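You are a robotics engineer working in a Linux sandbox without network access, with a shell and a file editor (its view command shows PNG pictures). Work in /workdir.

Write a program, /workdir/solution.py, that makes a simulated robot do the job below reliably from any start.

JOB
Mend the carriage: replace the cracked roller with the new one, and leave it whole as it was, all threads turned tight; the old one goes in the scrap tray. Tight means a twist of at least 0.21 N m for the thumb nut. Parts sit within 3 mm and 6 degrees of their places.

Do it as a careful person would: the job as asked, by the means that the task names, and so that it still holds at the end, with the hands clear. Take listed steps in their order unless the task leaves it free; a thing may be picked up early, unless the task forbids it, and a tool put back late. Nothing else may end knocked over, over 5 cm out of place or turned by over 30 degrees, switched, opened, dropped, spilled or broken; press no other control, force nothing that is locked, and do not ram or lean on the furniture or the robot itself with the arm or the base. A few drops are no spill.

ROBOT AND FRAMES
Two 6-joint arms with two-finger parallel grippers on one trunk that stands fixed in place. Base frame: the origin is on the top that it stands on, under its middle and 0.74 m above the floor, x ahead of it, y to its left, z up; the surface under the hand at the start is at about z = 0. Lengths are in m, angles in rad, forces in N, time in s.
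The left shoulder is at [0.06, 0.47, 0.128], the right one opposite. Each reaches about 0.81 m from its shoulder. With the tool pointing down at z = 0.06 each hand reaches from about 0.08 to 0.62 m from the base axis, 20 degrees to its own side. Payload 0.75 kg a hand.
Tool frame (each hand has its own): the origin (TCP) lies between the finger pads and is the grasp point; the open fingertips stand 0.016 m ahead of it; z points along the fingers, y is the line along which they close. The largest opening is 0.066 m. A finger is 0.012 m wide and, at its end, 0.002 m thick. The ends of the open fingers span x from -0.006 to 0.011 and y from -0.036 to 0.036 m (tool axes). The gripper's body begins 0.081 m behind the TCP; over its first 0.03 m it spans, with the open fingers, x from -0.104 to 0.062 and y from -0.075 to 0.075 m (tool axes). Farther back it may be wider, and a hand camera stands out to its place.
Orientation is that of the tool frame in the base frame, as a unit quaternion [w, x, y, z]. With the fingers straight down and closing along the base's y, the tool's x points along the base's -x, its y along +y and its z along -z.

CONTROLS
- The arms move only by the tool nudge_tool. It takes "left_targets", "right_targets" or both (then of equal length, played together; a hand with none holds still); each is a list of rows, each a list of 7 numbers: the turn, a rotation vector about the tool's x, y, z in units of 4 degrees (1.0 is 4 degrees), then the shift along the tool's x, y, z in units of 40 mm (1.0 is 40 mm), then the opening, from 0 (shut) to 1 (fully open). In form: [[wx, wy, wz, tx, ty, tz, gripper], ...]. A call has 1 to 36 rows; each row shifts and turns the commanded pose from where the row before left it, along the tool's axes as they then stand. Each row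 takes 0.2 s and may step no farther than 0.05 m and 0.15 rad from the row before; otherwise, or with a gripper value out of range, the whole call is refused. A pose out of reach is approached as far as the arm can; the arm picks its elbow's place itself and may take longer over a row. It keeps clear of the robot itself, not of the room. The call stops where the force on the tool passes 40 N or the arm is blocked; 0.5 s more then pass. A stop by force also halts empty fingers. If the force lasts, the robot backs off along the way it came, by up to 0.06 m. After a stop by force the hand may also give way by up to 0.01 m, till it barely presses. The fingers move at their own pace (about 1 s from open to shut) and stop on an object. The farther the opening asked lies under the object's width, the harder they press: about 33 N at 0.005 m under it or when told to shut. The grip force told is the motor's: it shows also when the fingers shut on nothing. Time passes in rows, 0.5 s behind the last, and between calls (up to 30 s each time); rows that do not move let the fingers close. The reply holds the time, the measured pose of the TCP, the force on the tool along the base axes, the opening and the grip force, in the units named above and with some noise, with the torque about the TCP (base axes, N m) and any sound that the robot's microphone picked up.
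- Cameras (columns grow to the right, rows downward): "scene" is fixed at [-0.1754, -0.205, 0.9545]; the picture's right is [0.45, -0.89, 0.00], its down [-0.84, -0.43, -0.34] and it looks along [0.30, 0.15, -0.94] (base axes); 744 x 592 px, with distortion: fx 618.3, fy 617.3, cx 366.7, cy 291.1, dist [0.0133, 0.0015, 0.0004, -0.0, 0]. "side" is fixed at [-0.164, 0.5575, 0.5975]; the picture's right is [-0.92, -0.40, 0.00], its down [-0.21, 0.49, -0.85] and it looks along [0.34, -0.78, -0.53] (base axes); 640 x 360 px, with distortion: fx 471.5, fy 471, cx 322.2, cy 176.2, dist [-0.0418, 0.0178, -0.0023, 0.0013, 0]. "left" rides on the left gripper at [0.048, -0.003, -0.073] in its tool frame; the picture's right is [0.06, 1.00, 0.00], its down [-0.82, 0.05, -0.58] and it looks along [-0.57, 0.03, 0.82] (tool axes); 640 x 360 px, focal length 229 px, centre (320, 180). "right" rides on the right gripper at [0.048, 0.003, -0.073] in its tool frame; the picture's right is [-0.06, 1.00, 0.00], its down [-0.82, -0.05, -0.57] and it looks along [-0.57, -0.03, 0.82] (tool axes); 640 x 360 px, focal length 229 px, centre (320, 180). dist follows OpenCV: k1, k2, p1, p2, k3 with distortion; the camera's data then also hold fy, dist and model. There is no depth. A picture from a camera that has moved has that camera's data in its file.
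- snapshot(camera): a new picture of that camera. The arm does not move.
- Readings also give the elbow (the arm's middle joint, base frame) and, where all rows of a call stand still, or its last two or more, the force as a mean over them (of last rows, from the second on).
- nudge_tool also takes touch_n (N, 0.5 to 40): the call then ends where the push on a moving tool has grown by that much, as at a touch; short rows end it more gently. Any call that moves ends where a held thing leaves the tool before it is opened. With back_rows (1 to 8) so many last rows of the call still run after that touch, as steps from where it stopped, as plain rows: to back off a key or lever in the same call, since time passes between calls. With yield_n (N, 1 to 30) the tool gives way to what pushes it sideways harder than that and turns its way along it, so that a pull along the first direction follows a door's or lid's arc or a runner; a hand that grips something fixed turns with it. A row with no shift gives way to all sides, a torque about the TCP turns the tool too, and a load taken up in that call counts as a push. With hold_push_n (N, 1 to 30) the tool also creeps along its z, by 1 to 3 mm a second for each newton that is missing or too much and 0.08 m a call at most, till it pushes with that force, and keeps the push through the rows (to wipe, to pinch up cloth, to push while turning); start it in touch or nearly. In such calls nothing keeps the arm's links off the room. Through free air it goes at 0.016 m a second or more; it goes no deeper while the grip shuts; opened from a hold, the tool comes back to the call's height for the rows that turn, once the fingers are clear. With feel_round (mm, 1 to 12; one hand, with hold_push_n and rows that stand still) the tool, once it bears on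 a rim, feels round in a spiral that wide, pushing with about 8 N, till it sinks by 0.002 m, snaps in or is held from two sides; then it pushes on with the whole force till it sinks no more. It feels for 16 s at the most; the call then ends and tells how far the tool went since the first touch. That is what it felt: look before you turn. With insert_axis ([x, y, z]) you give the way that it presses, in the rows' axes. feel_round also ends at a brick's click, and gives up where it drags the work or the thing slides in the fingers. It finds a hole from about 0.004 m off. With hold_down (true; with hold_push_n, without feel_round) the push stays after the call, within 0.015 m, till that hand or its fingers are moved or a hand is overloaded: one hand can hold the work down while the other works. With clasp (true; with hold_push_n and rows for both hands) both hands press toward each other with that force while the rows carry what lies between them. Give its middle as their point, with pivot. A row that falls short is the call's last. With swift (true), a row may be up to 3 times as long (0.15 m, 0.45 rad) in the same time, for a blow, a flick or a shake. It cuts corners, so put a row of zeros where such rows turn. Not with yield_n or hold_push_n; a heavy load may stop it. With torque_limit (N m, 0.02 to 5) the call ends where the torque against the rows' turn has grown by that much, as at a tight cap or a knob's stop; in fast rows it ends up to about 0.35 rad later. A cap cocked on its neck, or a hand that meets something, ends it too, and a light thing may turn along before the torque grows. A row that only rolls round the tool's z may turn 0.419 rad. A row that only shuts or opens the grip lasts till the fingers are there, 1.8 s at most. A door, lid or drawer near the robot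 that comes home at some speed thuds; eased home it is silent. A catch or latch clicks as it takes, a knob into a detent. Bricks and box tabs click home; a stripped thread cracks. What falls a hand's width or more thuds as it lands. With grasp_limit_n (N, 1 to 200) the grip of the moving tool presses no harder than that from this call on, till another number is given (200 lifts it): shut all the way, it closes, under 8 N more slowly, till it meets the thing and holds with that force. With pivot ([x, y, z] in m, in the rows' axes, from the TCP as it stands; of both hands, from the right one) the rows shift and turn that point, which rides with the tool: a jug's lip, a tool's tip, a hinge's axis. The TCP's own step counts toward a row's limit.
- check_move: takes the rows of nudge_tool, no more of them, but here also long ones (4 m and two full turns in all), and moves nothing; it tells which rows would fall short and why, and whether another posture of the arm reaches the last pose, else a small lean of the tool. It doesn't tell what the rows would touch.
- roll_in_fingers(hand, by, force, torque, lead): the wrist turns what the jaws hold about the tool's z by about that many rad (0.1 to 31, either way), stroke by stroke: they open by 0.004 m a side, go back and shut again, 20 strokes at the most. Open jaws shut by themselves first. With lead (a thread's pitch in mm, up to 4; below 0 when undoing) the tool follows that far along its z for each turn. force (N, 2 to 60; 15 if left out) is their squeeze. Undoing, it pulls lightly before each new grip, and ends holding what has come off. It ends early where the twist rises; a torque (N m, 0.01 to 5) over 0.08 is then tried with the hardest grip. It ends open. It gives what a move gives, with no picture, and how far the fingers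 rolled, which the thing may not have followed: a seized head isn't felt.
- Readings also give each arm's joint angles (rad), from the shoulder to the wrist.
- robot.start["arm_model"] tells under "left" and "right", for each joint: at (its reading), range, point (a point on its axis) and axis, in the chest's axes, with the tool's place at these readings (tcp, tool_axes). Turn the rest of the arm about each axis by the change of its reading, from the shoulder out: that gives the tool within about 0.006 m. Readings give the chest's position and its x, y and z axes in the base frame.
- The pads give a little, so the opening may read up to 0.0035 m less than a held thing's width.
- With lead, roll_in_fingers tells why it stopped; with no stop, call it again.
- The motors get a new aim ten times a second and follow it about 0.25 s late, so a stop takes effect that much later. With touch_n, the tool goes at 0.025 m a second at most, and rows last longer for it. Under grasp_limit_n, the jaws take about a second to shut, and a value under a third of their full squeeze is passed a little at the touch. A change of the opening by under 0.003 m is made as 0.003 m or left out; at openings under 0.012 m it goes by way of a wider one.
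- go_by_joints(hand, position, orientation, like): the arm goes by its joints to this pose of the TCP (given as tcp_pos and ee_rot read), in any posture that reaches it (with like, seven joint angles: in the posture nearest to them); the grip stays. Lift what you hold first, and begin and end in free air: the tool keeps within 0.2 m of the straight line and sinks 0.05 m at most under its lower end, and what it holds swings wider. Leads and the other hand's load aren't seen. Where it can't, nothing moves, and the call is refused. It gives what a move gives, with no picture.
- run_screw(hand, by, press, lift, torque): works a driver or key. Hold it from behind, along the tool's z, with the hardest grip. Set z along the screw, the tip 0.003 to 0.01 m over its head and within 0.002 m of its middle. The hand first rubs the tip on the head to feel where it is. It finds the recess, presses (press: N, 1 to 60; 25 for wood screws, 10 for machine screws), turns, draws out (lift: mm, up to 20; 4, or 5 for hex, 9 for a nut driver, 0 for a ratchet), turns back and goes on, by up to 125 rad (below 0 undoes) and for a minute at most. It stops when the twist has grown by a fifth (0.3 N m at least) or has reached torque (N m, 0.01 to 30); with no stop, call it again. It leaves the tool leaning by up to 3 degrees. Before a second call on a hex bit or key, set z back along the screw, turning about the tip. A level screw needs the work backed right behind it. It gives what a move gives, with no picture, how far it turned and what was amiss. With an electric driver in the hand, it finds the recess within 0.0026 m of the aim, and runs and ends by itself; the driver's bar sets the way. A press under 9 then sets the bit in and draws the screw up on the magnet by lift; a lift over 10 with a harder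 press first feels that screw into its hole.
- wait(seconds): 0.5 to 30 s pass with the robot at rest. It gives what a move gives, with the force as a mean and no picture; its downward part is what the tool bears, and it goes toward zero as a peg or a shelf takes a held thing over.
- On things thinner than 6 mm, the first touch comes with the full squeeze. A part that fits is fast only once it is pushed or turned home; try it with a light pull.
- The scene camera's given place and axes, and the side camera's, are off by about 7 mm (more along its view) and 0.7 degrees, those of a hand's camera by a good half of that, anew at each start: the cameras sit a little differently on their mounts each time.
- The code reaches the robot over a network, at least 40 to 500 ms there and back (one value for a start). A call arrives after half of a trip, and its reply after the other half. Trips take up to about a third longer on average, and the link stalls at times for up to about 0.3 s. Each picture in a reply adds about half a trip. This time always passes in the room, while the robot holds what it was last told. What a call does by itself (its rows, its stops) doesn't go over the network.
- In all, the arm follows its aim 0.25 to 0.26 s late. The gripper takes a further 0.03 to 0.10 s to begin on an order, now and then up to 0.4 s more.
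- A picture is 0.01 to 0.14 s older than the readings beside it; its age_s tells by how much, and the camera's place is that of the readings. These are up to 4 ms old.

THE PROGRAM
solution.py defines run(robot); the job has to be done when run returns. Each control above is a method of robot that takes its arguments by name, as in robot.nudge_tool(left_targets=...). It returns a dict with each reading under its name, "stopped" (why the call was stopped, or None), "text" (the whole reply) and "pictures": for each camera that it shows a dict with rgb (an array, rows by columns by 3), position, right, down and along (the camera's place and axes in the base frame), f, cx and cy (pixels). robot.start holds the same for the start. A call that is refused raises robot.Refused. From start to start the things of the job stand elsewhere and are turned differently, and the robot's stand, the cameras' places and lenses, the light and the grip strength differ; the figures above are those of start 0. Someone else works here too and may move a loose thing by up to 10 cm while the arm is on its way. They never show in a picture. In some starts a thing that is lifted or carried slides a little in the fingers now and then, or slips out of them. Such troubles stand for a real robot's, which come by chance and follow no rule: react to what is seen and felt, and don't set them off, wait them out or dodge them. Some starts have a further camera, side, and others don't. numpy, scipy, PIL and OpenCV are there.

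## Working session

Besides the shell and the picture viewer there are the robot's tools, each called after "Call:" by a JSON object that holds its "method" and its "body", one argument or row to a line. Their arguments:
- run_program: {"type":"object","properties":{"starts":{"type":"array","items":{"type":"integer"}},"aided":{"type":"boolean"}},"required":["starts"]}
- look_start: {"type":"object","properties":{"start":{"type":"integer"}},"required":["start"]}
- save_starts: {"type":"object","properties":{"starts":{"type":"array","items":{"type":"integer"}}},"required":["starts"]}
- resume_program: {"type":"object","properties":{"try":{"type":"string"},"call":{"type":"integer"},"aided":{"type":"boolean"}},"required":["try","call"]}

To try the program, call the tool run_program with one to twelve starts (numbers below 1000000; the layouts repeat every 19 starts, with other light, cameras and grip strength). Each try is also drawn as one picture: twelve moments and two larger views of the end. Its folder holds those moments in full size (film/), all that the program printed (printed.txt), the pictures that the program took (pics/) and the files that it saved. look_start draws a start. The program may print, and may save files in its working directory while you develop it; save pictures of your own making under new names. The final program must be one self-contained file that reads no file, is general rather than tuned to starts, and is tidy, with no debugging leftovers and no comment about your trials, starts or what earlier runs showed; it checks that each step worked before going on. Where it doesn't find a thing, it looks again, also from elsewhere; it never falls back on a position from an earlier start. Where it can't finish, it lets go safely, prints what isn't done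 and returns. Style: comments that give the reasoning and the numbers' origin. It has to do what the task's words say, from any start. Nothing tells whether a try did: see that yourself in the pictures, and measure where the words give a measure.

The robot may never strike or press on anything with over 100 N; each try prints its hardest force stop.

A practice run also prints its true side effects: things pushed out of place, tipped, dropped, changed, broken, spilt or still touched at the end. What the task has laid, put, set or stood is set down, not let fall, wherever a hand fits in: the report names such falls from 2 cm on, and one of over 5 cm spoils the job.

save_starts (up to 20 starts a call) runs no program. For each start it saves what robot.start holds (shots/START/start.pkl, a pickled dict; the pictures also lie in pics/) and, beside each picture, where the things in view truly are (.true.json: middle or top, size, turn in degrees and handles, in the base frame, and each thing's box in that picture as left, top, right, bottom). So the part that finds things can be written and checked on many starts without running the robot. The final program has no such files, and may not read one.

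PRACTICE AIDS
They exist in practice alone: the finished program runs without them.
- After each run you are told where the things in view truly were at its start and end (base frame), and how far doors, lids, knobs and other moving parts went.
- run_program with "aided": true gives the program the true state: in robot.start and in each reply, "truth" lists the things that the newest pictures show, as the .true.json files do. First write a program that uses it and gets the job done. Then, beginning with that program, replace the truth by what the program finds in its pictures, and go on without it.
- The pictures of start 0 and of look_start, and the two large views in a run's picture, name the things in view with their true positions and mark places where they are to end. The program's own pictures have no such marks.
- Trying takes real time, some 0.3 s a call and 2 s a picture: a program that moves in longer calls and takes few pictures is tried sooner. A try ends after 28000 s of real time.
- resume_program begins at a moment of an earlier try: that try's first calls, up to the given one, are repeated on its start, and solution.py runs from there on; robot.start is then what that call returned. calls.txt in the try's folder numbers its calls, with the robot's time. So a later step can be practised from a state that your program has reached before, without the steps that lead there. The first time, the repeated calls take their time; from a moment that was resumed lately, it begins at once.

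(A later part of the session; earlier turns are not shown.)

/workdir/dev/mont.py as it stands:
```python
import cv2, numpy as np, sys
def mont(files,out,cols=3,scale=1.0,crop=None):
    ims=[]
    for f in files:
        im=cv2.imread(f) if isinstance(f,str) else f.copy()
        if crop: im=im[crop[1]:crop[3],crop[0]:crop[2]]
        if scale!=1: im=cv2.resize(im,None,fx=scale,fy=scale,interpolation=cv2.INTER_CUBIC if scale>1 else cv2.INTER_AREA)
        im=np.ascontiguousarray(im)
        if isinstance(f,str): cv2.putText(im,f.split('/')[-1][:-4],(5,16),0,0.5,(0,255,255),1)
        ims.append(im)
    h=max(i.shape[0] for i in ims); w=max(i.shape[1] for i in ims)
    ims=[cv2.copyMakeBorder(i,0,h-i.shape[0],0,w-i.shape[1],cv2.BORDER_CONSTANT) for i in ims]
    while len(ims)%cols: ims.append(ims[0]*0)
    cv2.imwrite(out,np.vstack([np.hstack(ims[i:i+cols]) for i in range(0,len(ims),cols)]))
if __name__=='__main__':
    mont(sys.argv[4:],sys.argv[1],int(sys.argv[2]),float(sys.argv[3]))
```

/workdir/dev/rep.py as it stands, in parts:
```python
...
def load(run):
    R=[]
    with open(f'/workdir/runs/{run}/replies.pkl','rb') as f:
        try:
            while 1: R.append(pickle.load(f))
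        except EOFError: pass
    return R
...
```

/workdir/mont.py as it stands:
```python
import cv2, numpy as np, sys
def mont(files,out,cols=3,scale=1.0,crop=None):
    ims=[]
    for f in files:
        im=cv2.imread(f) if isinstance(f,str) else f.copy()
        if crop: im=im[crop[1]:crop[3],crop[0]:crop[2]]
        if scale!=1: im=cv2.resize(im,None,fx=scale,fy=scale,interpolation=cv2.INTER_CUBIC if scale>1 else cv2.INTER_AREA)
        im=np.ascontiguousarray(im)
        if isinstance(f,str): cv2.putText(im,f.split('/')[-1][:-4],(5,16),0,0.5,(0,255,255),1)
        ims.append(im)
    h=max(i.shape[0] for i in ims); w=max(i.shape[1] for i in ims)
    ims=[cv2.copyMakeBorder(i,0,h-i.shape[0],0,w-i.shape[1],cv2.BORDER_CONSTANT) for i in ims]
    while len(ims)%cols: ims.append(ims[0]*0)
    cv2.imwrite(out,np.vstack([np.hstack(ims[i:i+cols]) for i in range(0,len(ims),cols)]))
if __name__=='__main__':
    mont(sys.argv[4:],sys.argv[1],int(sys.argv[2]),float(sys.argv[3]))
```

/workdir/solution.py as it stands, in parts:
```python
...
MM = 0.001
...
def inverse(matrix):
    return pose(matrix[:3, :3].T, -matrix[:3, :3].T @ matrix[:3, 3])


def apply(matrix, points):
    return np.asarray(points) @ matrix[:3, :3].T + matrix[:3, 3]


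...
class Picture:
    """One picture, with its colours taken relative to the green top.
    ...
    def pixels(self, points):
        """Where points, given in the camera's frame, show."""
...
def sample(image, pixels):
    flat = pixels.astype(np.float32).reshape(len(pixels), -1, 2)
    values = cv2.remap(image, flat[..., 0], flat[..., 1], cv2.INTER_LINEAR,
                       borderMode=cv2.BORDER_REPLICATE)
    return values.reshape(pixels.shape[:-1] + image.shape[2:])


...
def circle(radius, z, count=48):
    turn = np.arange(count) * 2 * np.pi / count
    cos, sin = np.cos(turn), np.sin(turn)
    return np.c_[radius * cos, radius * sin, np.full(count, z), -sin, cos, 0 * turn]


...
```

```bash
cd /workdir; cat dev/fake.py; cat dev/fake_extra.py; cat dev/rep.py; cat dev/collect.py; cat dev/exp3.py
```

```text
import sys, os, pickle, io, contextlib, time, traceback
sys.path.insert(0,'/workdir')
import solution as S
from solution import *
os.makedirs('/tmp/fake',exist_ok=True); os.chdir('/tmp/fake')
class Fake:
    class Refused(Exception): pass
    def __init__(self, n):
        self.start=pickle.load(open(f'/workdir/shots/{n}/start.pkl','rb')); self.t=0
        self.k={s:Arm(self,s) for s in ('left','right')}
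        self.q={s:a.angles.copy() for s,a in self.k.items()}; self.cmd={s:self.k[s].forward(self.q[s]) for s in self.k}
        self.a={s:self.q[s].copy() for s in self.k}; self.open={s:0.066 for s in self.k}; self.width=0
    def reply(self):
        r={'t':self.t,'stopped':None,'text':''}
        for s in self.k:
            T=self.k[s].forward(self.a[s]); x,y,z,w=Rotation.from_matrix(T[:3,:3]).as_quat()
            r.update({s+'_tcp_pos':T[:3,3].copy(),s+'_ee_rot':[w,x,y,z],s+'_joint angles':np.insert(self.a[s],2,0),s+'_opening':self.open[s],s+'_contact_force':[0,0,0],s+'_torque':[0,0,0],s+'_grasp_force':0})
        return r
    def nudge_tool(self,**kw):
        for s in self.k:
            rows=kw.get(s+'_targets')
            if rows is None: continue
            assert 1<=len(rows)<=36,len(rows)
            for row in rows:
                w=np.array(row[:3])*4*DEG; v=np.array(row[3:6])*0.04
                assert np.linalg.norm(v)<=0.05 and np.linalg.norm(w)<=(0.419 if not np.any(row[:2]) else 0.15) and 0<=row[6]<=1,row
                self.cmd[s]=self.cmd[s]@twist(np.r_[w,v]); self.open[s]=max(row[6]*0.066,self.width if row[6]==0 else 0)
                self.q[s]=Arm.solve(self.k[s].forward,self.cmd[s],self.q[s]); self.t+=0.2; self.a[s]=np.clip(self.a[s],self.q[s]-FRICTION,self.q[s]+FRICTION)
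                L=self.k[s].limits; assert (self.q[s]>L[:,0]).all() and (self.q[s]<L[:,1]).all(),self.q[s]
        self.t+=0.7
        return self.reply()
    def roll_in_fingers(self,**kw): r=self.reply(); r['stopped']='twist'; return r
    def wait(self,**kw): return self.reply()
    def snapshot(self,camera):
        p=dict(self.start['pictures'][camera])
        if camera in self.k:
            C=self.k[camera].forward(self.a[camera])@STATED_MOUNT[camera]; p.update(right=C[:3,0],down=C[:3,1],along=C[:3,2],position=C[:3,3])
        return {'pictures':{camera:p}}
class F: share=0.9; count=100; state=np.zeros(6); spread=np.eye(6)*1e-8
def measure(self,arm,picture,part,guess,*a,**k): f=F(); f.pose=guess; return f
Bench.place_camera=lambda *a:True; Bench.measure=measure; Job.locate=lambda *a,**k:True; Arm.calibrate_mount=lambda *a:True
Job.find_cracked_roller=lambda self,*a:self.bench.rollers[0]
exec(open('/workdir/dev/fake_extra.py').read())
shut=Job.shut_on
def shut_on(self,arm,part,*a,**k): fake.width=2*part.shape.radius; return shut(self,arm,part,*a,**k)
Job.shut_on=shut_on
for n in map(int,sys.argv[1:]):
    fake=Fake(n); out=io.StringIO(); t0=time.time()
    with contextlib.redirect_stdout(out): S.run(fake)
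    L=out.getvalue().splitlines(); open(f'/tmp/fake/{n}.txt','w').write(out.getvalue())
    print(n,L[-1][:150],' '.join(l.split('SET_DOWN')[1].split('tilt')[0].strip().replace('   0. ','')+l.split()[-1][:4] for l in L if 'SET_DOWN' in l), [l.split('stroke')[1] for l in L if 'stroke' in l][:2])
    if 'FAILED' in L[-1]: print('\n'.join(l for l in L[-24:-1] if 'File' in l and ' g' != l[-2:]))
import pickle,cv2,numpy as np,sys
sys.path.insert(0,'/workdir')
from mont import mont
def load(run):
    R=[]
    with open(f'/workdir/runs/{run}/replies.pkl','rb') as f:
        try:
            while 1: R.append(pickle.load(f))
        except EOFError: pass
    return R
def im(R,n,g=0.7):
    p=list(R[n][2]['pictures'].values())[0]['rgb']; return (255*(p[...,::-1]/255.)**g).astype(np.uint8)
"""Replays a run with that run's own solution and keeps every part measurement for offline work."""
import sys, os, pickle, importlib.util, io, contextlib, numpy as np
for run in sys.argv[1:]:
    d=f'/workdir/runs/{run}'
    spec=importlib.util.spec_from_file_location('sol',d+'/solution.py'); S=importlib.util.module_from_spec(spec); spec.loader.exec_module(S)
    os.makedirs('/tmp/replay',exist_ok=True); os.chdir('/tmp/replay'); S.draw=lambda *a:None
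    out=[]; f=S.Bench.measure
    def m(self,arm,picture,part,guess,*a,**k):
        r=f(self,arm,picture,part,guess,*a,**k)
        out.append(dict(n=S.SPY.n,name=part.name,held=part.holder is not None,guess=guess,pose=r.pose,camera=arm.camera,tool=arm.tool,opening=arm.opening,data=S.SPY.old[S.SPY.n][2]['pictures'][arm.side],true=S.true_of(part.name,r.pose),
            others=[(p.name,p.where()) for p in self.parts if p is not part and p.pose is not None]))
        return r
    S.Bench.measure=m; S.REPLAY=(d+'/replies.pkl',10**6)
    with contextlib.redirect_stdout(io.StringIO()):
        try: S.run(None)
        except SystemExit: pass
    pickle.dump(out,open(d+'/measures.pkl','wb')); print(run,len(out))
def run(robot):
    spy = Spy(robot); job = Job(spy); job.survey(); arm = job.arms[-1]; bench = job.bench; nut = bench.nuts[-1]
    global TIP_MIDDLE; TIP_MIDDLE = 0
    job.calibrate(arm); job.reach_for(arm, nut)
    def steps(turn, n, tag):
        out = []
        for k in range(n):
            r = Arm_roll(arm, turn)
            out.append(f"{np.degrees(yaw_of(arm.tool)):.0f}:{arm.torque[2]:.2f}")
            if r['stopped'] or 'crack' in r['text']: out.append(str(r['stopped'])); break
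        bench.look(arm)
        say(tag, ' '.join(out), true_of('nut', arm.tool))
    steps(0.08, 5, 'air'); steps(-0.08, 5, 'air')
    arm.set_grip(0.0); steps(0.05, 16, 'undo'); steps(0.3, 4, 'undo'); steps(-0.3, 3, 'redo'); steps(-0.06, 20, 'redo')
    arm.set_grip(0.042); arm.roll(-1.0)
    r = spy.roll_in_fingers(hand='right', by=3, force=15, lead=1.0, torque=0.3); arm.take_reply(r, True); bench.look(arm); say(true_of('nut', arm.tool), show(arm.tool), arm.opening)
    arm.grip = 0.042; arm.move(pointing_down(0, -0.07, 0.076, 2.0)); arm.settle(pointing_down(0, -0.07, 0.076, 2.0), within=0.001)
    arm.set_grip(0.0); steps(-0.1, 25, 'force')
    arm.set_grip(0.042)
```

```bash
cd /workdir; tail -32 runs/007_start3/printed.txt | cut -c1-260; echo; tail -32 runs/007_start7/printed.txt | cut -c1-260; tail -5 runs/007_start3/calls.txt | cut -c1-400
```

```text
[140 340s]     settle True in 0 off [ 0.3 -0.5  0.1] tilt [0.2 0. ]
[141 342s]     settle True in 0 off [-0.3 -0.3  0.2] tilt [-0.1  0.1]
[142 344s]     grip 26.8 32.7 N [-0.8 67.4 79.7] tilt [-0.3  0.3] yaw -90.2 F [ 0.9 -0.7  6. ]
[143 344s]    ! snapshot {'camera': 'left'} -> None {'taken': ''}
[143 344s]     look left [-0.  67.8 79.7] tilt [-0.3  0.1] yaw -90.2 | ok 96 0.91 innov 0.09 [-0.   0.3 -0.1] chassis [-0.2 -0.3] 0.05
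[144 346s]     move [-1.1 69.2 87.9] tilt [-0.3  0.1] yaw -90.1 off [-1.1  1.4 -0.7] F [-0.4 -0.4 -2.4]
[145 346s]    ! snapshot {'camera': 'left'} -> None {'taken': ''}
[145 346s]     look left [-0.7 69.2 88.2] tilt [-0.2 -0. ] yaw -90.2 | ok 99 0.86 innov 0.04 [ 0. -0.  0.] chassis [-0.2 -0.2] 0.15
[145 346s]       left thumb nut [-0.5 69.6 69.8] tilt [-0.   1.9] yaw 0.1 hand [ 0.4  0.1 18.4] [-2.  -0.2] moved [ 0.1 -1.6  0.3] n 43 0.68 true [-1. 71. 71.] tilt 0 yaw 216.0
[145 346s] SET_DOWN left [-30. 165.   0.] tilt [0. 0.] yaw -0.0 -1.5707963267948963
[146 350s]    ! nudge_tool {} -> stopped in row 7 (left hand): the held thing left the tool; the commanded pose is now the measured one {'stopped in row 7 (left hand)': 'the held thing left the tool; the commanded pose is now the measured one'}
Traceback (most recent call last):
  File "solution.py", line 1328, in run
    Job(spy).mend(); result = 'DONE'
    ~~~~~~~~~~~~~^^
  File "solution.py", line 1217, in mend
    self.put_aside(arm, bench.nuts[s])
    ~~~~~~~~~~~~~~^^^^^^^^^^^^^^^^^^^^
  File "solution.py", line 1302, in g
    r = f(self, *a, **k)
  File "solution.py", line 1132, in put_aside
    self.set_down(arm, place, yaw)
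    ~~~~~~~~~~~~~^^^^^^^^^^^^^^^^^
  File "solution.py", line 1302, in g
    r = f(self, *a, **k)
  File "solution.py", line 1106, in set_down
    self.travel(arm, raised(tool, 15 * MM))
    ~~~~~~~~~~~^^^^^^^^^^^^^^^^^^^^^^^^^^^^
  File "solution.py", line 955, in travel
    raise Trouble(f"the {arm.side} arm was stopped on its way: {reply['stopped']}")
<run_path>.Trouble: the left arm was stopped on its way: stopped in row 7 (left hand): the held thing left the tool; the commanded pose is now the measured one
FAILED Trouble('the left arm was stopped on its way: stopped in row 7 (left hand): the held thing left the tool; the commanded pose is now the measured one') call 146 sim 349.5 real 661 cpu 15 True /workdir/runs/007_start3

[103 218s]     settle True in 1 off [-0.3  0.2 -0.6] tilt [ 0.6 -0.2]
[105 221s]     settle True in 1 off [-0.6  0.4 -0.6] tilt [ 0.6 -0.1]
[106 223s]     grip 35.4 32.9 N [ -0.8 -68.3  60.7] tilt [0.5 0. ] yaw 89.7 F [0.7 1.3 6.6]
[107 223s]    ! snapshot {'camera': 'right'} -> None {'taken': ''}
[107 223s]     look right [ -0.7 -67.   58.6] tilt [ 0.6 -0. ] yaw 89.7 | ok 95 0.83 innov 0.08 [ 0.1 -0.3 -0.2] chassis [-0.   0.7] 0.03
[108 226s]     move [ -0.4 -67.4  84.9] tilt [0.4 0.3] yaw 89.5 off [ 0.3 -0.4 -0.7] F [ 0.9  1.8 -1.9]
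[109 226s]    ! snapshot {'camera': 'right'} -> None {'taken': ''}
[109 226s]     look right [ -0.9 -65.9  82.9] tilt [0.5 0.2] yaw 89.6 | ok 124 0.89 innov 0.04 [ 0.1 -0.1  0.1] chassis [-0.1  0.8] 0.01
[109 226s]       right buffer [ -1.  -68.1  66.7] tilt [ 0.1 -0. ] yaw -0.1 hand [ 2.2 -0.  16.1] [-0.2 -0.3] moved [ 0.   0.4 -0.5] n 51 0.82 true [ -1. -68.  67.] tilt 0 yaw 0.0
[109 226s] SET_DOWN right [  45. -165.    0.] tilt [0. 0.] yaw -0.0 2.356194490192345
[110 231s]    ! nudge_tool {} -> stopped in row 13 (right hand): the held thing left the tool; the commanded pose is now the measured one {'stopped in row 13 (right hand)': 'the held thing left the tool; the commanded pose is now the measured one'}
Traceback (most recent call last):
  File "solution.py", line 1328, in run
    Job(spy).mend(); result = 'DONE'
    ~~~~~~~~~~~~~^^
  File "solution.py", line 1218, in mend
    self.put_aside(arm, bench.buffers[s])
    ~~~~~~~~~~~~~~^^^^^^^^^^^^^^^^^^^^^^^
  File "solution.py", line 1302, in g
    r = f(self, *a, **k)
  File "solution.py", line 1132, in put_aside
    self.set_down(arm, place, yaw)
    ~~~~~~~~~~~~~^^^^^^^^^^^^^^^^^
  File "solution.py", line 1302, in g
    r = f(self, *a, **k)
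  File "solution.py", line 1106, in set_down
    self.travel(arm, raised(tool, 15 * MM))
    ~~~~~~~~~~~^^^^^^^^^^^^^^^^^^^^^^^^^^^^
  File "solution.py", line 955, in travel
    raise Trouble(f"the {arm.side} arm was stopped on its way: {reply['stopped']}")
<run_path>.Trouble: the right arm was stopped on its way: stopped in row 13 (right hand): the held thing left the tool; the commanded pose is now the measured one
FAILED Trouble('the right arm was stopped on its way: stopped in row 13 (right hand): the held thing left the tool; the commanded pose is now the measured one') call 110 sim 230.6 real 432 cpu 12 True /workdir/runs/007_start7
142 343.9 s nudge_tool
143 344.2 s snapshot
144 346.4 s nudge_tool
145 346.8 s snapshot
146 349.5 s nudge_tool
```

```bash
cd /workdir; grep -n "SCREW_ON" -A60 runs/007_start0/printed.txt | cut -c1-230 | sed -n '/SCREW_ON left/,$p' | head -70
```

```text
350:[303 612s] SCREW_ON left left thumb nut
351-[303 612s] TAKE left left thumb nut
352-[305 616s]    ! snapshot {'camera': 'left'} -> None {'taken': ''}
353-[305 616s]     look left [-29.8 163.5  58.6] tilt [-0.2  0.4] yaw -90.1 | ok 157 0.91 innov 0.03 [ 0.3  0.1 -0.2] chassis [-0.   0.1] 0.20
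354-[305 616s]     spot left thumb nut [-31.1 161.2   0. ] tilt [0. 0.] yaw -0.0 1.48 true [-29. 164.   0.] tilt 0 yaw 213.0
355-[305 616s]       left thumb nut [-29.4 164.8  -0.1] tilt [0. 0.] yaw -0.0 hand [ 1.8  0.2 58.8] [ 0.4 -0.2] moved [ 1.7  3.6 -0.1] n 48 0.63 true [-29. 164.   0.] tilt 0 yaw 213.0
356-[307 619s]     settle True in 1 off [-0.2  1.1  1. ] tilt [ 0.1 -0.1]
357-[309 623s]     settle True in 1 off [-0.1  0.5 -0. ] tilt [ 0.  -0.1]
358-[310 624s]     grip 26.7 33.4 N [-29.5 163.9  18.4] tilt [0. 0.] yaw -91.2 F [ 1.  -0.2  2.7]
359-[311 624s]    ! snapshot {'camera': 'left'} -> None {'taken': ''}
360-[311 624s]     look left [-29.7 164.   18.3] tilt [-0.1 -0.1] yaw -91.3 | ok 83 0.77 innov 0.05 [ 0.1 -0.1  0.2] chassis [-0.2  0.2] 0.31
361-[312 627s]     move [-29.  163.8  34.1] tilt [-0.3  0.1] yaw -91.3 off [ 0.7 -0.2  0.9] F [ 0.6  0.3 -2.2]
362-[313 627s]    ! snapshot {'camera': 'left'} -> None {'taken': ''}
363-[313 627s]     look left [-29.3 163.8  33.8] tilt [-0.4  0.1] yaw -91.3 | ok 99 0.86 innov 0.04 [ 0.2 -0.2 -0. ] chassis [-0.2  0.4] 0.31
364-[313 627s]       left thumb nut [-29.  163.4  14.2] tilt [-0.6  2.2] yaw 0.1 hand [-0.4  0.2 19.7] [-2.1  0.2] moved [ 0.1 -1.2 -1.3] n 43 0.68 true [-29. 164.  16.] tilt 0 yaw 213.0
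365-[313 627s] THREAD_ON left left thumb nut 0.061
366-[315 631s]    ! snapshot {'camera': 'left'} -> None {'taken': ''}
367-[315 631s]     look left [ 0.7 71.1 92.9] tilt [ 0.6 -2.5] yaw -90.1 | ok 92 0.88 innov 0.03 [-0.3 -0.2  0.1] chassis [0.1 0. ] 0.31
368-[315 631s]       left thumb nut [ 0.7 71.  72.6] tilt [0.1 0.9] yaw 1.3 hand [-1.   0.3 20.3] [-3.4  0.5] moved [ 0.1 -0.6 -0.7] n 52 0.81 true [ 1. 73. 75.] tilt 3 yaw 215.0
369-[316 633s]     move [-2.4 68.7 87.2] tilt [ 0.6 -3.5] yaw -90.0 off [-2.  -1.1 -0.1] F [-0.6  2.7 -1. ]
370-[317 635s]     settle True in 1 off [-0.5  0.  -0.1] tilt [ 0.1 -4. ]
371-[318 635s]    ! snapshot {'camera': 'left'} -> None {'taken': ''}
372-[318 635s]     look left [-1.  69.7 87.4] tilt [ 0.1 -4. ] yaw -90.3 | ok 89 0.90 innov 0.01 [-0.  -0.  -0.1] chassis [ 0.1 -0.3] 0.32
373-[318 635s]       left thumb nut [-0.7 69.8 66.9] tilt [-0.6  0. ] yaw 1.0 hand [-1.3  0.3 20.5] [-4.   0.7] moved [ 0.1 -0.3 -0.2] n 54 0.84 true [-1. 72. 70.] tilt 4 yaw 214.0
374-[318 635s]     settle True in 0 off [-0.4  0.1 -0.1] tilt [ 0.1 -4. ]
375-[319 638s]     move [-0.5 68.5 80.7] tilt [ 0.4 -3.7] yaw -90.3 off [-0.2 -1.1  3.2] F [-2.   2.   8.5]
376-[320 638s]    ! snapshot {'camera': 'left'} -> None {'taken': ''}
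377-[320 638s]     look left [-0.4 68.7 80.8] tilt [ 0.4 -3.7] yaw -90.4 | ok 83 0.86 innov 0.01 [-0.1  0.3 -0.2] chassis [ 0.  -0.3] 0.33
378-[320 638s]       left thumb nut [-0.3 68.7 60.8] tilt [-0.4  2.4] yaw 0.9 hand [-1.3  0.3 20. ] [-6.1  0.8] moved [-0.1 -0.   0.6] n 50 0.81 true [ 0. 70. 63.] tilt 0 yaw 216.0
379-[321 640s]     roll -2.00 [-0.9 70.2 79.9] tilt [ 0.7 -3.9] yaw 155.7 F [-1.1  2.8  5.9] T [ 0.02 -0.1   0.07] true [ 1. 69. 63.] tilt 0 yaw 104.0
380-[322 642s]     grip 42.0 0.1 N [-0.2 68.7 78.8] tilt [ 0.5 -3.6] yaw 155.4 F [ 0.9 -0.2  0.7]
381-[323 685s]    ! roll_in_fingers {'hand': 'left', 'by': 12, 'force': 15, 'lead': 1.0, 'torque': 0.3} -> the grip shut on nothing {'fingers rolled': 6.632, 'strokes': 3}
382-[324 685s]    ! snapshot {'camera': 'left'} -> None {'taken': ''}
383-[324 685s]     look left [-1.4 69.9 72.8] tilt [ 1.6 -3.6] yaw -43.8 | ok 105 0.85 innov 0.04 [-0.2 -0.3 -0.2] chassis [0.5 0.2] 0.19
384-[325 688s] PUT_BACK right right buffer
385-[325 688s] TAKE right right buffer
386-[325 688s] REST left
387-[328 698s]    ! snapshot {'camera': 'right'} -> None {'taken': ''}
388-[328 698s]     look right [ -27.2 -197.7   55.8] tilt [-0.6  0.9] yaw 90.1 | ok 169 0.89 innov 0.08 [ 0.4 -0.2  0.1] chassis [ 0.5 -0.5] 0.21
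389-[328 698s]     spot right buffer [ -27.6 -192.6    0. ] tilt [0. 0.] yaw -0.0 1.40 true [ -28. -195.    0.] tilt 0 yaw 0.0
390-[328 698s]       right buffer [ -28.3 -196.2    0.9] tilt [ 0. -0.] yaw -0.0 hand [-2.3  1.7 54.8] [-0.9  0.6] moved [-0.7 -3.6  0.9] n 74 1.00 true [ -28. -195.    0.] tilt 0 yaw 0.0
391-[333 706s]     settle True in 4 off [-0.6 -0.3 -1.8] tilt [ 0.5 -0.1]
392-[341 717s]     settle True in 7 off [-0.1 -0.2 -0.7] tilt [0.3 0.6]
393-[342 719s]     grip 35.2 32.7 N [ -26.6 -194.7   19.5] tilt [-0.1  0.5] yaw 90.6 F [-0.6 -2.   0.2]
394-[343 719s]    ! snapshot {'camera': 'right'} -> None {'taken': ''}
395-[343 719s]     look right [ -26.4 -195.1   19.4] tilt [-0.1  0.5] yaw 90.7 | ok 83 0.86 innov 0.07 [0.3 0.2 0.3] chassis [-0.  -0.4] -0.01
396-[344 722s]     move [ -27.  -194.6   35.1] tilt [-0.1  0.2] yaw 90.8 off [-0.7  0.5  0.7] F [ 0.1 -0.7 -2.5]
397-[345 722s]    ! snapshot {'camera': 'right'} -> None {'taken': ''}
398-[345 722s]     look right [ -26.6 -194.5   35.1] tilt [-0.1  0.1] yaw 90.9 | ok 101 0.89 innov 0.09 [-0.  -0.  -0.1] chassis [-0.1 -0.5] 0.02
399-[345 722s]       right buffer [ -26.6 -196.    16.2] tilt [ 0.1 -0.6] yaw 0.2 hand [ 1.4  0.1 19. ] [-0.7  0.2] moved [-0.  -0.5 -0.5] n 49 0.80 true [ -26. -195.   16.] tilt 0 yaw 0.0
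400-[345 722s] THREAD_ON right right buffer 0.043000000000000003
401-[347 726s]    ! snapshot {'camera': 'right'} -> None {'taken': ''}
402-[347 726s]     look right [ -0.5 -68.7  90.8] tilt [-0.   1.3] yaw 89.8 | ok 122 0.85 innov 0.03 [-0.   0.2 -0.1] chassis [0.3 0. ] -0.03
403-[347 726s]       right buffer [ -0.5 -70.5  71.5] tilt [0.1 0.3] yaw -0.9 hand [ 1.3 -0.  19.3] [-1.   0.1] moved [ 0.1  0.1 -0.3] n 51 0.84 true [  0. -71.  72.] tilt 1 yaw -1.0
404-[348 728s]     move [ -0.3 -66.1  87.3] tilt [-0.   0.8] yaw 90.3 off [-0.6  2.2  1. ] F [ 0.2 -0.1  1.3]
405-[356 738s]     settle False in 8 off [0.3 0.8 1.8] tilt [-0.1  0.7]
406-[357 738s]    ! snapshot {'camera': 'right'} -> None {'taken': ''}
407-[357 738s]     look right [  1.2 -67.6  87.9] tilt [-0.1  0.8] yaw 90.4 | ok 124 0.87 innov 0.02 [-0.3 -0.  -0.1] chassis [0.4 0.2] -0.04
408-[357 738s]       right buffer [  1.3 -69.1  68.5] tilt [-0.1 -0.2] yaw -0.3 hand [ 1.2 -0.1 19.4] [-1. -0.] moved [ 0.   0.1 -0.1] n 54 0.89 true [  1. -70.  69.] tilt 1 yaw 0.0
409-[361 744s]     settle True in 4 off [ 0.3  0.1 -0.7] tilt [0.  1.1]
410-[362 747s]     move [  0.5 -67.6  76.9] tilt [0.  0.7] yaw 90.1 off [0.2 0.6 0.5] F [-0.3  0.4  0.8]
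--
421:[368 755s] SCREW_ON right right thumb nut
422-[368 755s] TAKE right right thumb nut
423-[370 758s]    ! snapshot {'camera': 'right'} -> None {'taken': ''}
424-[370 758s]     look right [  29.1 -164.6   58.6] tilt [ 0.1 -0.6] yaw 90.1 | ok 167 0.90 innov 0.05 [ 0.3 -0.3 -0. ] chassis [0.8 0. ] 0.01
425-[370 758s]     spot right thumb nut [  30.3 -168.4    0. ] tilt [0. 0.] yaw -0.0 1.05 true [  30. -168.    0.] tilt 0 yaw 180.0
426-[370 758s]       right thumb nut [  30.4 -168.2   -0.3] tilt [-0. -0.] yaw -0.0 hand [ 4.2 -1.3 58.9] [ 0.6 -0.1] moved [ 0.   0.2 -0.3] n 51 0.67 true [  30. -168.    0.] tilt 0 yaw 180.0
427-[375 766s]     settle True in 4 off [-0.3 -0.7 -0.9] tilt [ 0.3 -0.4]
428-[378 771s]     settle True in 2 off [ 0.2  0.5 -0. ] tilt [0.1 0.1]
```

```bash
cd /workdir; for s in 0 5; do grep -v "snapshot\|look" runs/008_start$s/printed.txt | tail -14 | cut -c1-520; echo; done
```

```text
[29 60s]     grip 27.0 33.1 N [ -0.3 -69.4  78.4] tilt [ 0.3 -0.5] yaw 90.1 F [ 0.2  2.1 -0.3]
[46 78s] undo 92:-0.10 95:-0.10 98:-0.09 101:-0.03 104:-0.10 106:-0.08 109:-0.09 112:-0.09 115:-0.08 118:-0.06 120:-0.09 123:-0.04 127:-0.09 130:-0.09 132:-0.04 135:-0.06 true [  0. -70.  57.] tilt 0 yaw 45.0
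[51 84s] undo 153:-0.04 169:-0.08 -174:-0.05 -156:-0.07 true [  0. -70.  57.] tilt 0 yaw 114.0
[55 88s] redo -172:0.06 170:0.07 153:0.06 true [  1. -70.  57.] tilt 0 yaw 63.0
[76 111s] redo 150:0.07 146:0.07 143:0.05 140:0.04 136:0.11 133:0.04 129:0.08 126:0.06 122:0.05 119:0.06 116:0.05 112:0.09 109:0.05 105:0.05 102:0.03 98:0.06 95:0.09 91:0.05 88:0.10 85:0.06 true [  1. -70.  57.] tilt 0 yaw -6.0
[77 113s]     grip 42.0 0.1 N [ -0.8 -70.2  78.8] tilt [ 0.2 -0.3] yaw 84.2 F [ 0.2 -1.2 -0.7]
[78 114s]     roll -1.00 [ -0.  -69.3  79. ] tilt [ 0.  -0.5] yaw 27.4 F [-0.7  1.4 -0.4] T [ 0.04 -0.04  0.01] true [  0. -70.  57.] tilt 0 yaw -6.0
[79 134s]    ! roll_in_fingers {'hand': 'right', 'by': 3, 'force': 15, 'lead': 1.0, 'torque': 0.3} -> None {'fingers rolled': 3.002, 'strokes': 3}
[80 134s] true [  0. -70.  57.] tilt 0 yaw -33.0 [  5.8 -70.6  77.8] tilt [-0.1 -0.4] yaw -24.6 0.0425
[84 145s]     settle True in 3 off [ 0.4  0.4 -0.6] tilt [-1.   0.3]
[85 146s]     grip 27.0 33.1 N [ -0.1 -69.8  75.4] tilt [-0.9  0.4] yaw 115.5 F [-0.8 -3.   0. ]
[108 173s]    ! nudge_tool {} -> stopped in row 1 (right hand): the held thing left the tool; the commanded pose is now the measured one {'stopped in row 1 (right hand)': 'the held thing left the tool; the commanded pose is now the measured one'}
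[109 173s] force 110:0.18 105:0.20 100:0.46 94:0.45 88:0.29 83:0.48 77:0.45 71:0.21 65:0.11 60:0.52 53:0.18 48:0.52 42:0.48 37:0.48 31:0.39 25:0.37 20:0.39 14:0.41 9:0.71 2:0.05 -4:0.16 -8:0.48 -14:0.00 stopped in row 1 (right hand): the held thing left the tool; the commanded pose is now the measured one true [  0. -70.  57.] tilt 0 yaw 268.0
[110 175s]     grip 41.5 0.0 N [-19.5 -66.4  76. ] tilt [-0.   0.6] yaw -14.1 F [-0.8 -0.9 -0.5]

[30 55s] air 108:0.05 104:0.01 99:0.06 94:0.03 90:0.00 true [  0. -70.  57.] tilt 0 yaw 0.0
[31 57s]     grip 26.9 33.1 N [ -0.5 -69.9  78.1] tilt [ 0.8 -0.6] yaw 89.8 F [0.6 2.  0.8]
[48 73s] undo 92:-0.06 94:-0.14 97:-0.12 100:-0.07 103:-0.13 106:-0.09 109:-0.06 112:-0.02 114:-0.07 118:-0.04 121:-0.08 123:-0.06 126:-0.08 129:-0.03 132:-0.07 135:-0.03 true [  0. -70.  57.] tilt 0 yaw 45.0
[53 77s] undo 152:-0.04 169:-0.03 -174:-0.01 -157:-0.05 true [  0. -71.  57.] tilt 0 yaw 114.0
[57 80s] redo -172:0.05 170:0.04 153:0.01 true [  0. -70.  57.] tilt 0 yaw 63.0
[78 100s] redo 149:0.07 146:0.06 143:0.09 139:0.04 136:0.11 132:0.05 129:0.05 125:0.07 122:0.09 119:0.09 115:0.06 111:0.05 108:0.08 105:0.10 102:0.09 98:0.07 95:0.09 91:0.05 88:0.06 84:0.09 true [  0. -70.  57.] tilt 1 yaw -5.0
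[79 102s]     grip 41.9 0.0 N [ -0.9 -71.   78.5] tilt [ 0.8 -0.3] yaw 84.0 F [ 0.2 -0.2 -1.6]
[80 103s]     roll -1.00 [  0.1 -70.1  78.9] tilt [ 0.6 -0.6] yaw 27.2 F [0.2 0.8 0.3] T [-0.09 -0.01  0.02] true [  0. -70.  57.] tilt 0 yaw -5.0
[81 140s]    ! roll_in_fingers {'hand': 'right', 'by': 3, 'force': 15, 'lead': 1.0, 'torque': 0.3} -> the twist at the wrist rose to the torque asked for {'fingers rolled': 2.147, 'strokes': 4}
[82 140s] true [  0. -70.  57.] tilt 0 yaw -28.0 [ -3.2 -69.   76.2] tilt [1.1 0.1] yaw -1.7 0.0659
[88 152s]     settle True in 5 off [-0.1  0.3  0.6] tilt [ 0.3 -0.2]
[89 154s]     grip 26.6 32.7 N [ -0.1 -69.6  76.6] tilt [ 0.3 -0.2] yaw 114.2 F [-1.  -2.3  1.2]
[115 178s] force 109:0.24 104:0.41 98:0.53 93:0.47 86:0.16 81:0.22 74:0.29 70:0.51 64:0.50 58:0.47 52:0.49 47:0.49 41:0.38 35:0.35 30:0.40 24:0.43 18:0.62 12:0.23 7:0.55 1:0.24 -5:0.35 -9:0.90 -17:-0.04 -22:0.18 -28:0.41 true [  1. -70.  57.] tilt 0 yaw -89.0
[116 180s]     grip 42.2 0.3 N [  1.1 -68.6  76.6] tilt [ 0.5 -0. ] yaw -29.4 F [ 0.1 -0.1  0.4]
```

```bash
cd /workdir; ls runs/007_start3/film runs/007_start3; ls view | tail -30
```

```text
runs/007_start3:
calls.txt
film
film.png
measures.pkl
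pics
printed.txt
replies.pkl
solution.py
v005.jpg
v007.jpg
v009.jpg
v054.jpg
v059.jpg
v061.jpg
v063.jpg
v068.jpg
v081.jpg
v083.jpg
v085.jpg
v091.jpg
v093.jpg
v095.jpg
v139.jpg
v143.jpg
v145.jpg

runs/007_start3/film:
00_0s.png
01_23s.png
02_48s.png
03_69s.png
04_92s.png
05_113s.png
06_146s.png
07_173s.png
08_210s.png
09_248s.png
10_311s.png
11_350s.png
a.png
b.png
m0.png
m1.png
```

```bash
cd /workdir; python3 -c "
import cv2,numpy as np
a=cv2.imread('shots/0/pics/000_side.png'); print(a.shape)
b=cv2.imread('runs/007_start3/film/a.png'); print(b.shape)
g=lambda x:(255*(x/255.)**0.6).astype(np.uint8)
cv2.imwrite('view/t.png',cv2.resize(g(a),None,fx=2,fy=2,interpolation=cv2.INTER_CUBIC))
"; ls shots/0/pics; python3 -c "
import pickle,numpy as np
s=pickle.load(open('/workdir/shots/0/start.pkl','rb')); print(np.array(s['arm_model']['left']['range']))"
```

```text
(360, 640, 3)
000_left.json
000_left.png
000_left.true.json
000_right.json
000_right.png
000_right.true.json
000_scene.json
000_scene.png
000_scene.true.json
000_side.json
000_side.png
000_side.true.json
[[-3.05433  3.05433]
 [-1.81514  1.22173]
 [ 0.       0.     ]
 [ 0.03491  3.10669]
 [-3.05433  3.05433]
 [-1.8326   2.19911]
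 [-3.05433  3.05433]][ WARN:0@0.044] global loadsave.cpp:275 findDecoder imread_('runs/007_start3/film/a.png'): can't open/read file: check file path/integrity
Traceback (most recent call last):
  File "<string>", line 4, in <module>
    b=cv2.imread('runs/007_start3/film/a.png'); print(b.shape)
                                                      ^^^^^^^
AttributeError: 'NoneType' object has no attribute 'shape'
```

View /workdir/view/t.png

```text
The path /workdir/view/t.png does not exist. Please provide a valid path.
```

View /workdir/runs/007_start3/film/a.png

```text
The path /workdir/runs/007_start3/film/a.png does not exist. Please provide a valid path.
```

```bash
cd /workdir; ls -la runs/007_start3/film; python3 -c "
import cv2,numpy as np
a=cv2.imread('shots/0/pics/000_side.png'); print(a.shape)
g=lambda x:(255*(x/255.)**0.6).astype(np.uint8)
cv2.imwrite('view/t.png',cv2.resize(g(a),None,fx=2,fy=2,interpolation=cv2.INTER_CUBIC))
"
```

```text
total 2456
drwxr-xr-x 2 agent agent   4096 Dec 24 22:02 .
drwxr-xr-x 4 agent agent   4096 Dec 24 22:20 ..
-rw-r--r-- 1 agent agent 214323 Jan  1  1970 00_0s.png
-rw-r--r-- 1 agent agent 202575 Jan  1  1970 01_23s.png
-rw-r--r-- 1 agent agent 204750 Jan  1  1970 02_48s.png
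-rw-r--r-- 1 agent agent 204916 Jan  1  1970 03_69s.png
-rw-r--r-- 1 agent agent 205946 Jan  1  1970 04_92s.png
-rw-r--r-- 1 agent agent 205446 Jan  1  1970 05_113s.png
-rw-r--r-- 1 agent agent 204812 Jan  1  1970 06_146s.png
-rw-r--r-- 1 agent agent 204194 Jan  1  1970 07_173s.png
-rw-r--r-- 1 agent agent 206708 Jan  1  1970 08_210s.png
-rw-r--r-- 1 agent agent 208033 Jan  1  1970 09_248s.png
-rw-r--r-- 1 agent agent 208280 Jan  1  1970 10_311s.png
-rw-r--r-- 1 agent agent 209743 Jan  1  1970 11_350s.png
(360, 640, 3)
```

View /workdir/view/t.png

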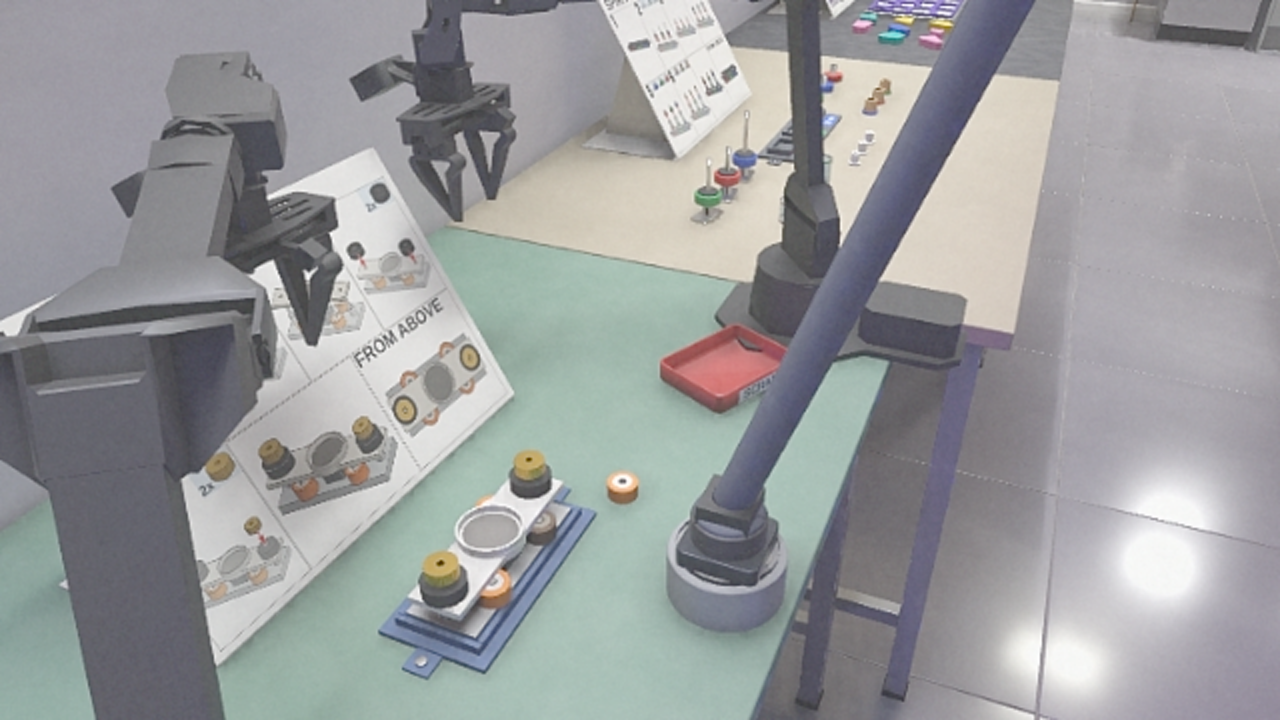

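View /workdir/runs/007_start3/film.png

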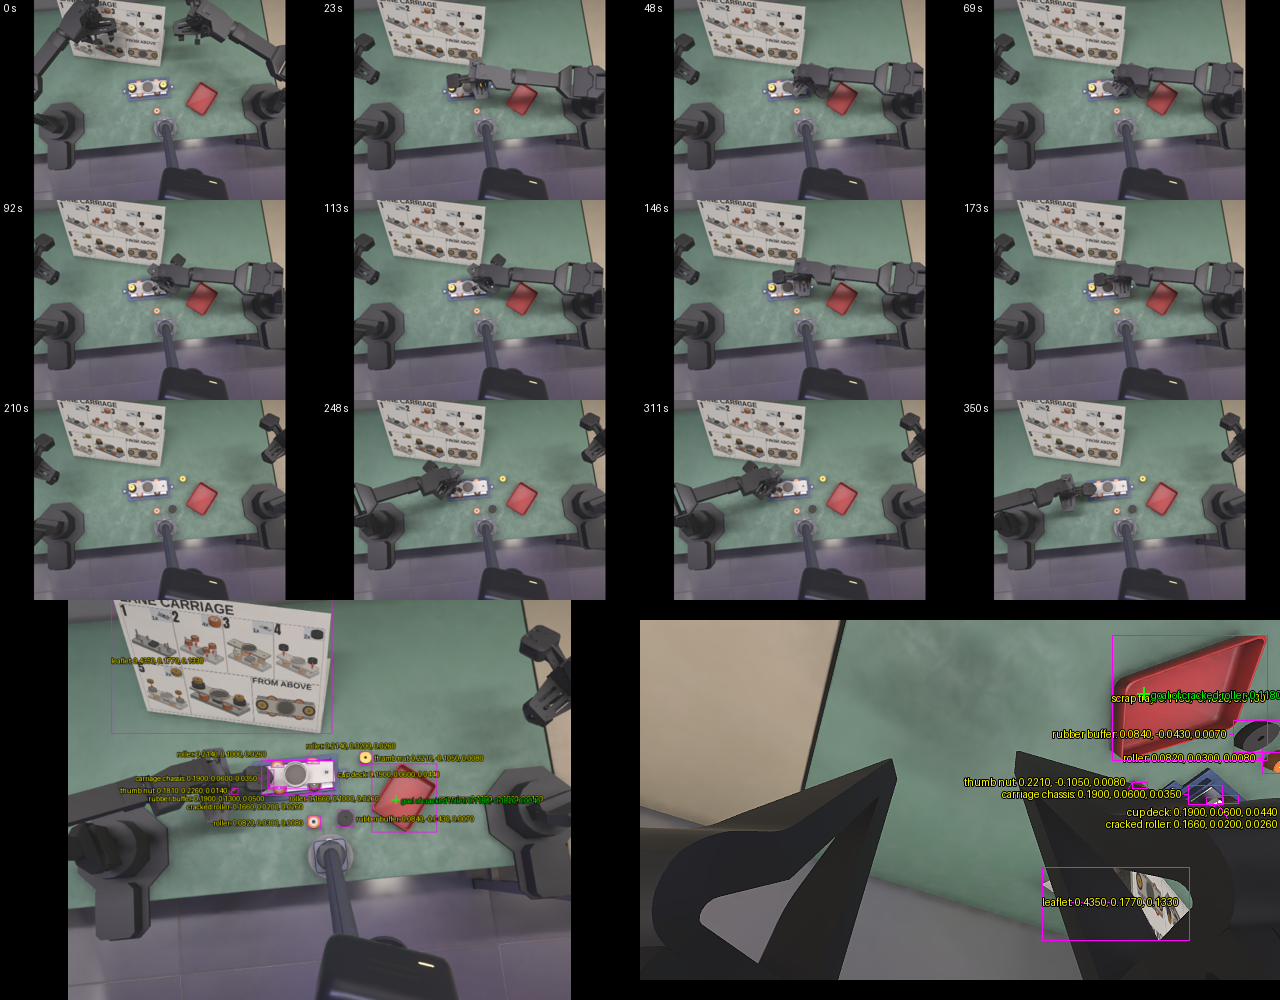

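```bash
cd /workdir; cat > dev/t2.py <<'EOF'
import sys,pickle; sys.path.insert(0,'/workdir'); sys.path.insert(0,'/workdir/dev')
from solution import *
from mont import mont
ims=[]
for run in ('007_start0','007_start14'):
    M=pickle.load(open(f'runs/{run}/measures.pkl','rb'))
    for m in M:
        if m['name']=='deck':
            p=Picture(m['data']); T=inverse(m['camera'])@m['pose']
            o=[]
            for r,z in ((10,11),(18,11),(22,11),(26.5,16)):
                px=p.pixels(apply(T,circle(r*MM,z*MM)[:,:3])); o.append(np.percentile(sample(p.light,px),[15,50,85]).round(2))
            px=p.pixels(apply(T,np.array([[10,50,7],[-10,50,7],[10,-50,7],[-10,-50,7]])*MM))
            print(run,m['n'],*o,sample(p.light,px).round(2))
            if len(ims)<6 and m['n']%3==0: ims.append(m['data']['rgb'][...,::-1])
cv2.imwrite('view/t.png',np.vstack([np.hstack(ims[:2]),np.hstack(ims[2:4])]))
EOF
python3 dev/t2.py; cat mont.py
```

```text
007_start0 177 [-1.11 -1.03 -0.88] [-1.18 -1.11 -1.01] [-1.26 -1.16 -1.08] [-0.98 -0.82 -0.7 ] [-1.24 -0.24 -1.32 -0.03]
007_start0 179 [-1.08 -0.98 -0.6 ] [-1.09 -0.97 -0.64] [-1.2  -1.06 -0.3 ] [-0.91 -0.61  0.25] [-1.17  0.05 -1.21  0.17]
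007_start0 236 [-0.92 -0.89 -0.61] [-0.93 -0.84 -0.62] [-1.05 -0.91 -0.64] [-0.72 -0.56  0.01] [-1.    0.14 -1.2   0.16]
007_start0 243 [-1.08 -0.99 -0.63] [-1.15 -1.05 -0.81] [-1.26 -1.11 -0.75] [-0.89 -0.58 -0.49] [-1.17 -0.07 -1.27  0.05]
007_start0 245 [-1.15 -1.08 -0.88] [-1.21 -1.17 -1.09] [-1.3  -1.25 -1.08] [-1.07 -0.88 -0.77] [-1.27 -0.21 -1.35 -0.06]
007_start0 251 [-1.11 -1.07 -0.87] [-1.17 -1.14 -1.04] [-1.27 -1.22 -1.03] [-1.08 -0.89 -0.76] [-1.25 -0.17 -1.33 -0.03]
007_start0 261 [-1.06 -1.03 -0.82] [-1.14 -1.1  -1.02] [-1.24 -1.18 -1.02] [-1.08 -0.88 -0.75] [-1.23 -0.23 -1.3  -0.01]
007_start0 263 [-1.08 -1.04 -0.82] [-1.15 -1.12 -1.04] [-1.24 -1.2  -1.03] [-1.09 -0.87 -0.74] [-1.24 -0.24 -1.33 -0.01]
007_start0 269 [-1.1  -1.08 -0.85] [-1.17 -1.14 -1.05] [-1.26 -1.21 -1.04] [-1.09 -0.9  -0.75] [-1.27 -0.21 -1.36 -0.01]
007_start0 272 [-1.12 -1.07 -0.87] [-1.19 -1.15 -1.05] [-1.28 -1.23 -1.06] [-1.09 -0.85 -0.74] [-1.27 -0.24 -1.34 -0.01]
007_start0 274 [-1.05 -1.01 -0.8 ] [-1.16 -1.1  -1.04] [-1.23 -1.17 -1.04] [-1.09 -0.79 -0.55] [-1.23 -0.26 -1.29 -0.02]
007_start14 196 [-1.15 -1.09 -0.94] [-1.21 -1.16 -1.07] [-1.28 -1.22 -1.12] [-1.07 -0.86 -0.74] [-1.34 -0.41 -1.38 -0.12]
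007_start14 198 [-1.16 -1.08 -0.93] [-1.2  -1.17 -1.1 ] [-1.3  -1.22 -1.14] [-1.04 -0.92 -0.77] [-1.32 -0.57 -1.43 -0.01]
007_start14 260 [-1.06 -1.04 -0.91] [-1.07 -0.94 -0.87] [-1.15 -1.02 -0.85] [-1.01 -0.73 -0.52] [-1.12 -0.28 -0.01  0.04]
007_start14 270 [-1.1  -1.07 -0.92] [-1.18 -1.12 -1.08] [-1.25 -1.18 -1.1 ] [-1.05 -0.91 -0.8 ] [-1.3  -0.56 -1.34 -0.06]
007_start14 272 [-1.1  -1.04 -0.9 ] [-1.19 -1.12 -1.03] [-1.28 -1.18 -1.05] [-1.03 -0.82 -0.6 ] [-1.3  -0.45 -1.32 -0.02]
007_start14 282 [-1.11 -1.06 -0.93] [-1.17 -1.13 -1.05] [-1.28 -1.2  -1.09] [-1.03 -0.86 -0.7 ] [-1.33 -0.44 -1.34 -0.06]
007_start14 284 [-1.16 -1.08 -0.92] [-1.22 -1.16 -1.04] [-1.29 -1.21 -1.07] [-1.02 -0.83 -0.64] [-1.3  -0.42 -1.34 -0.05]
007_start14 286 [-1.12 -1.05 -0.91] [-1.2  -1.14 -1.04] [-1.27 -1.19 -1.05] [-1.04 -0.8  -0.69] [-1.33 -0.43 -1.32 -0.08]
import cv2, numpy as np, sys
def mont(files,out,cols=3,scale=1.0,crop=None):
    ims=[]
    for f in files:
        im=cv2.imread(f) if isinstance(f,str) else f.copy()
        if crop: im=im[crop[1]:crop[3],crop[0]:crop[2]]
        if scale!=1: im=cv2.resize(im,None,fx=scale,fy=scale,interpolation=cv2.INTER_CUBIC if scale>1 else cv2.INTER_AREA)
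        im=np.ascontiguousarray(im)
        if isinstance(f,str): cv2.putText(im,f.split('/')[-1][:-4],(5,16),0,0.5,(0,255,255),1)
        ims.append(im)
    h=max(i.shape[0] for i in ims); w=max(i.shape[1] for i in ims)
    ims=[cv2.copyMakeBorder(i,0,h-i.shape[0],0,w-i.shape[1],cv2.BORDER_CONSTANT) for i in ims]
    while len(ims)%cols: ims.append(ims[0]*0)
    cv2.imwrite(out,np.vstack([np.hstack(ims[i:i+cols]) for i in range(0,len(ims),cols)]))
if __name__=='__main__':
    mont(sys.argv[4:],sys.argv[1],int(sys.argv[2]),float(sys.argv[3]))
```

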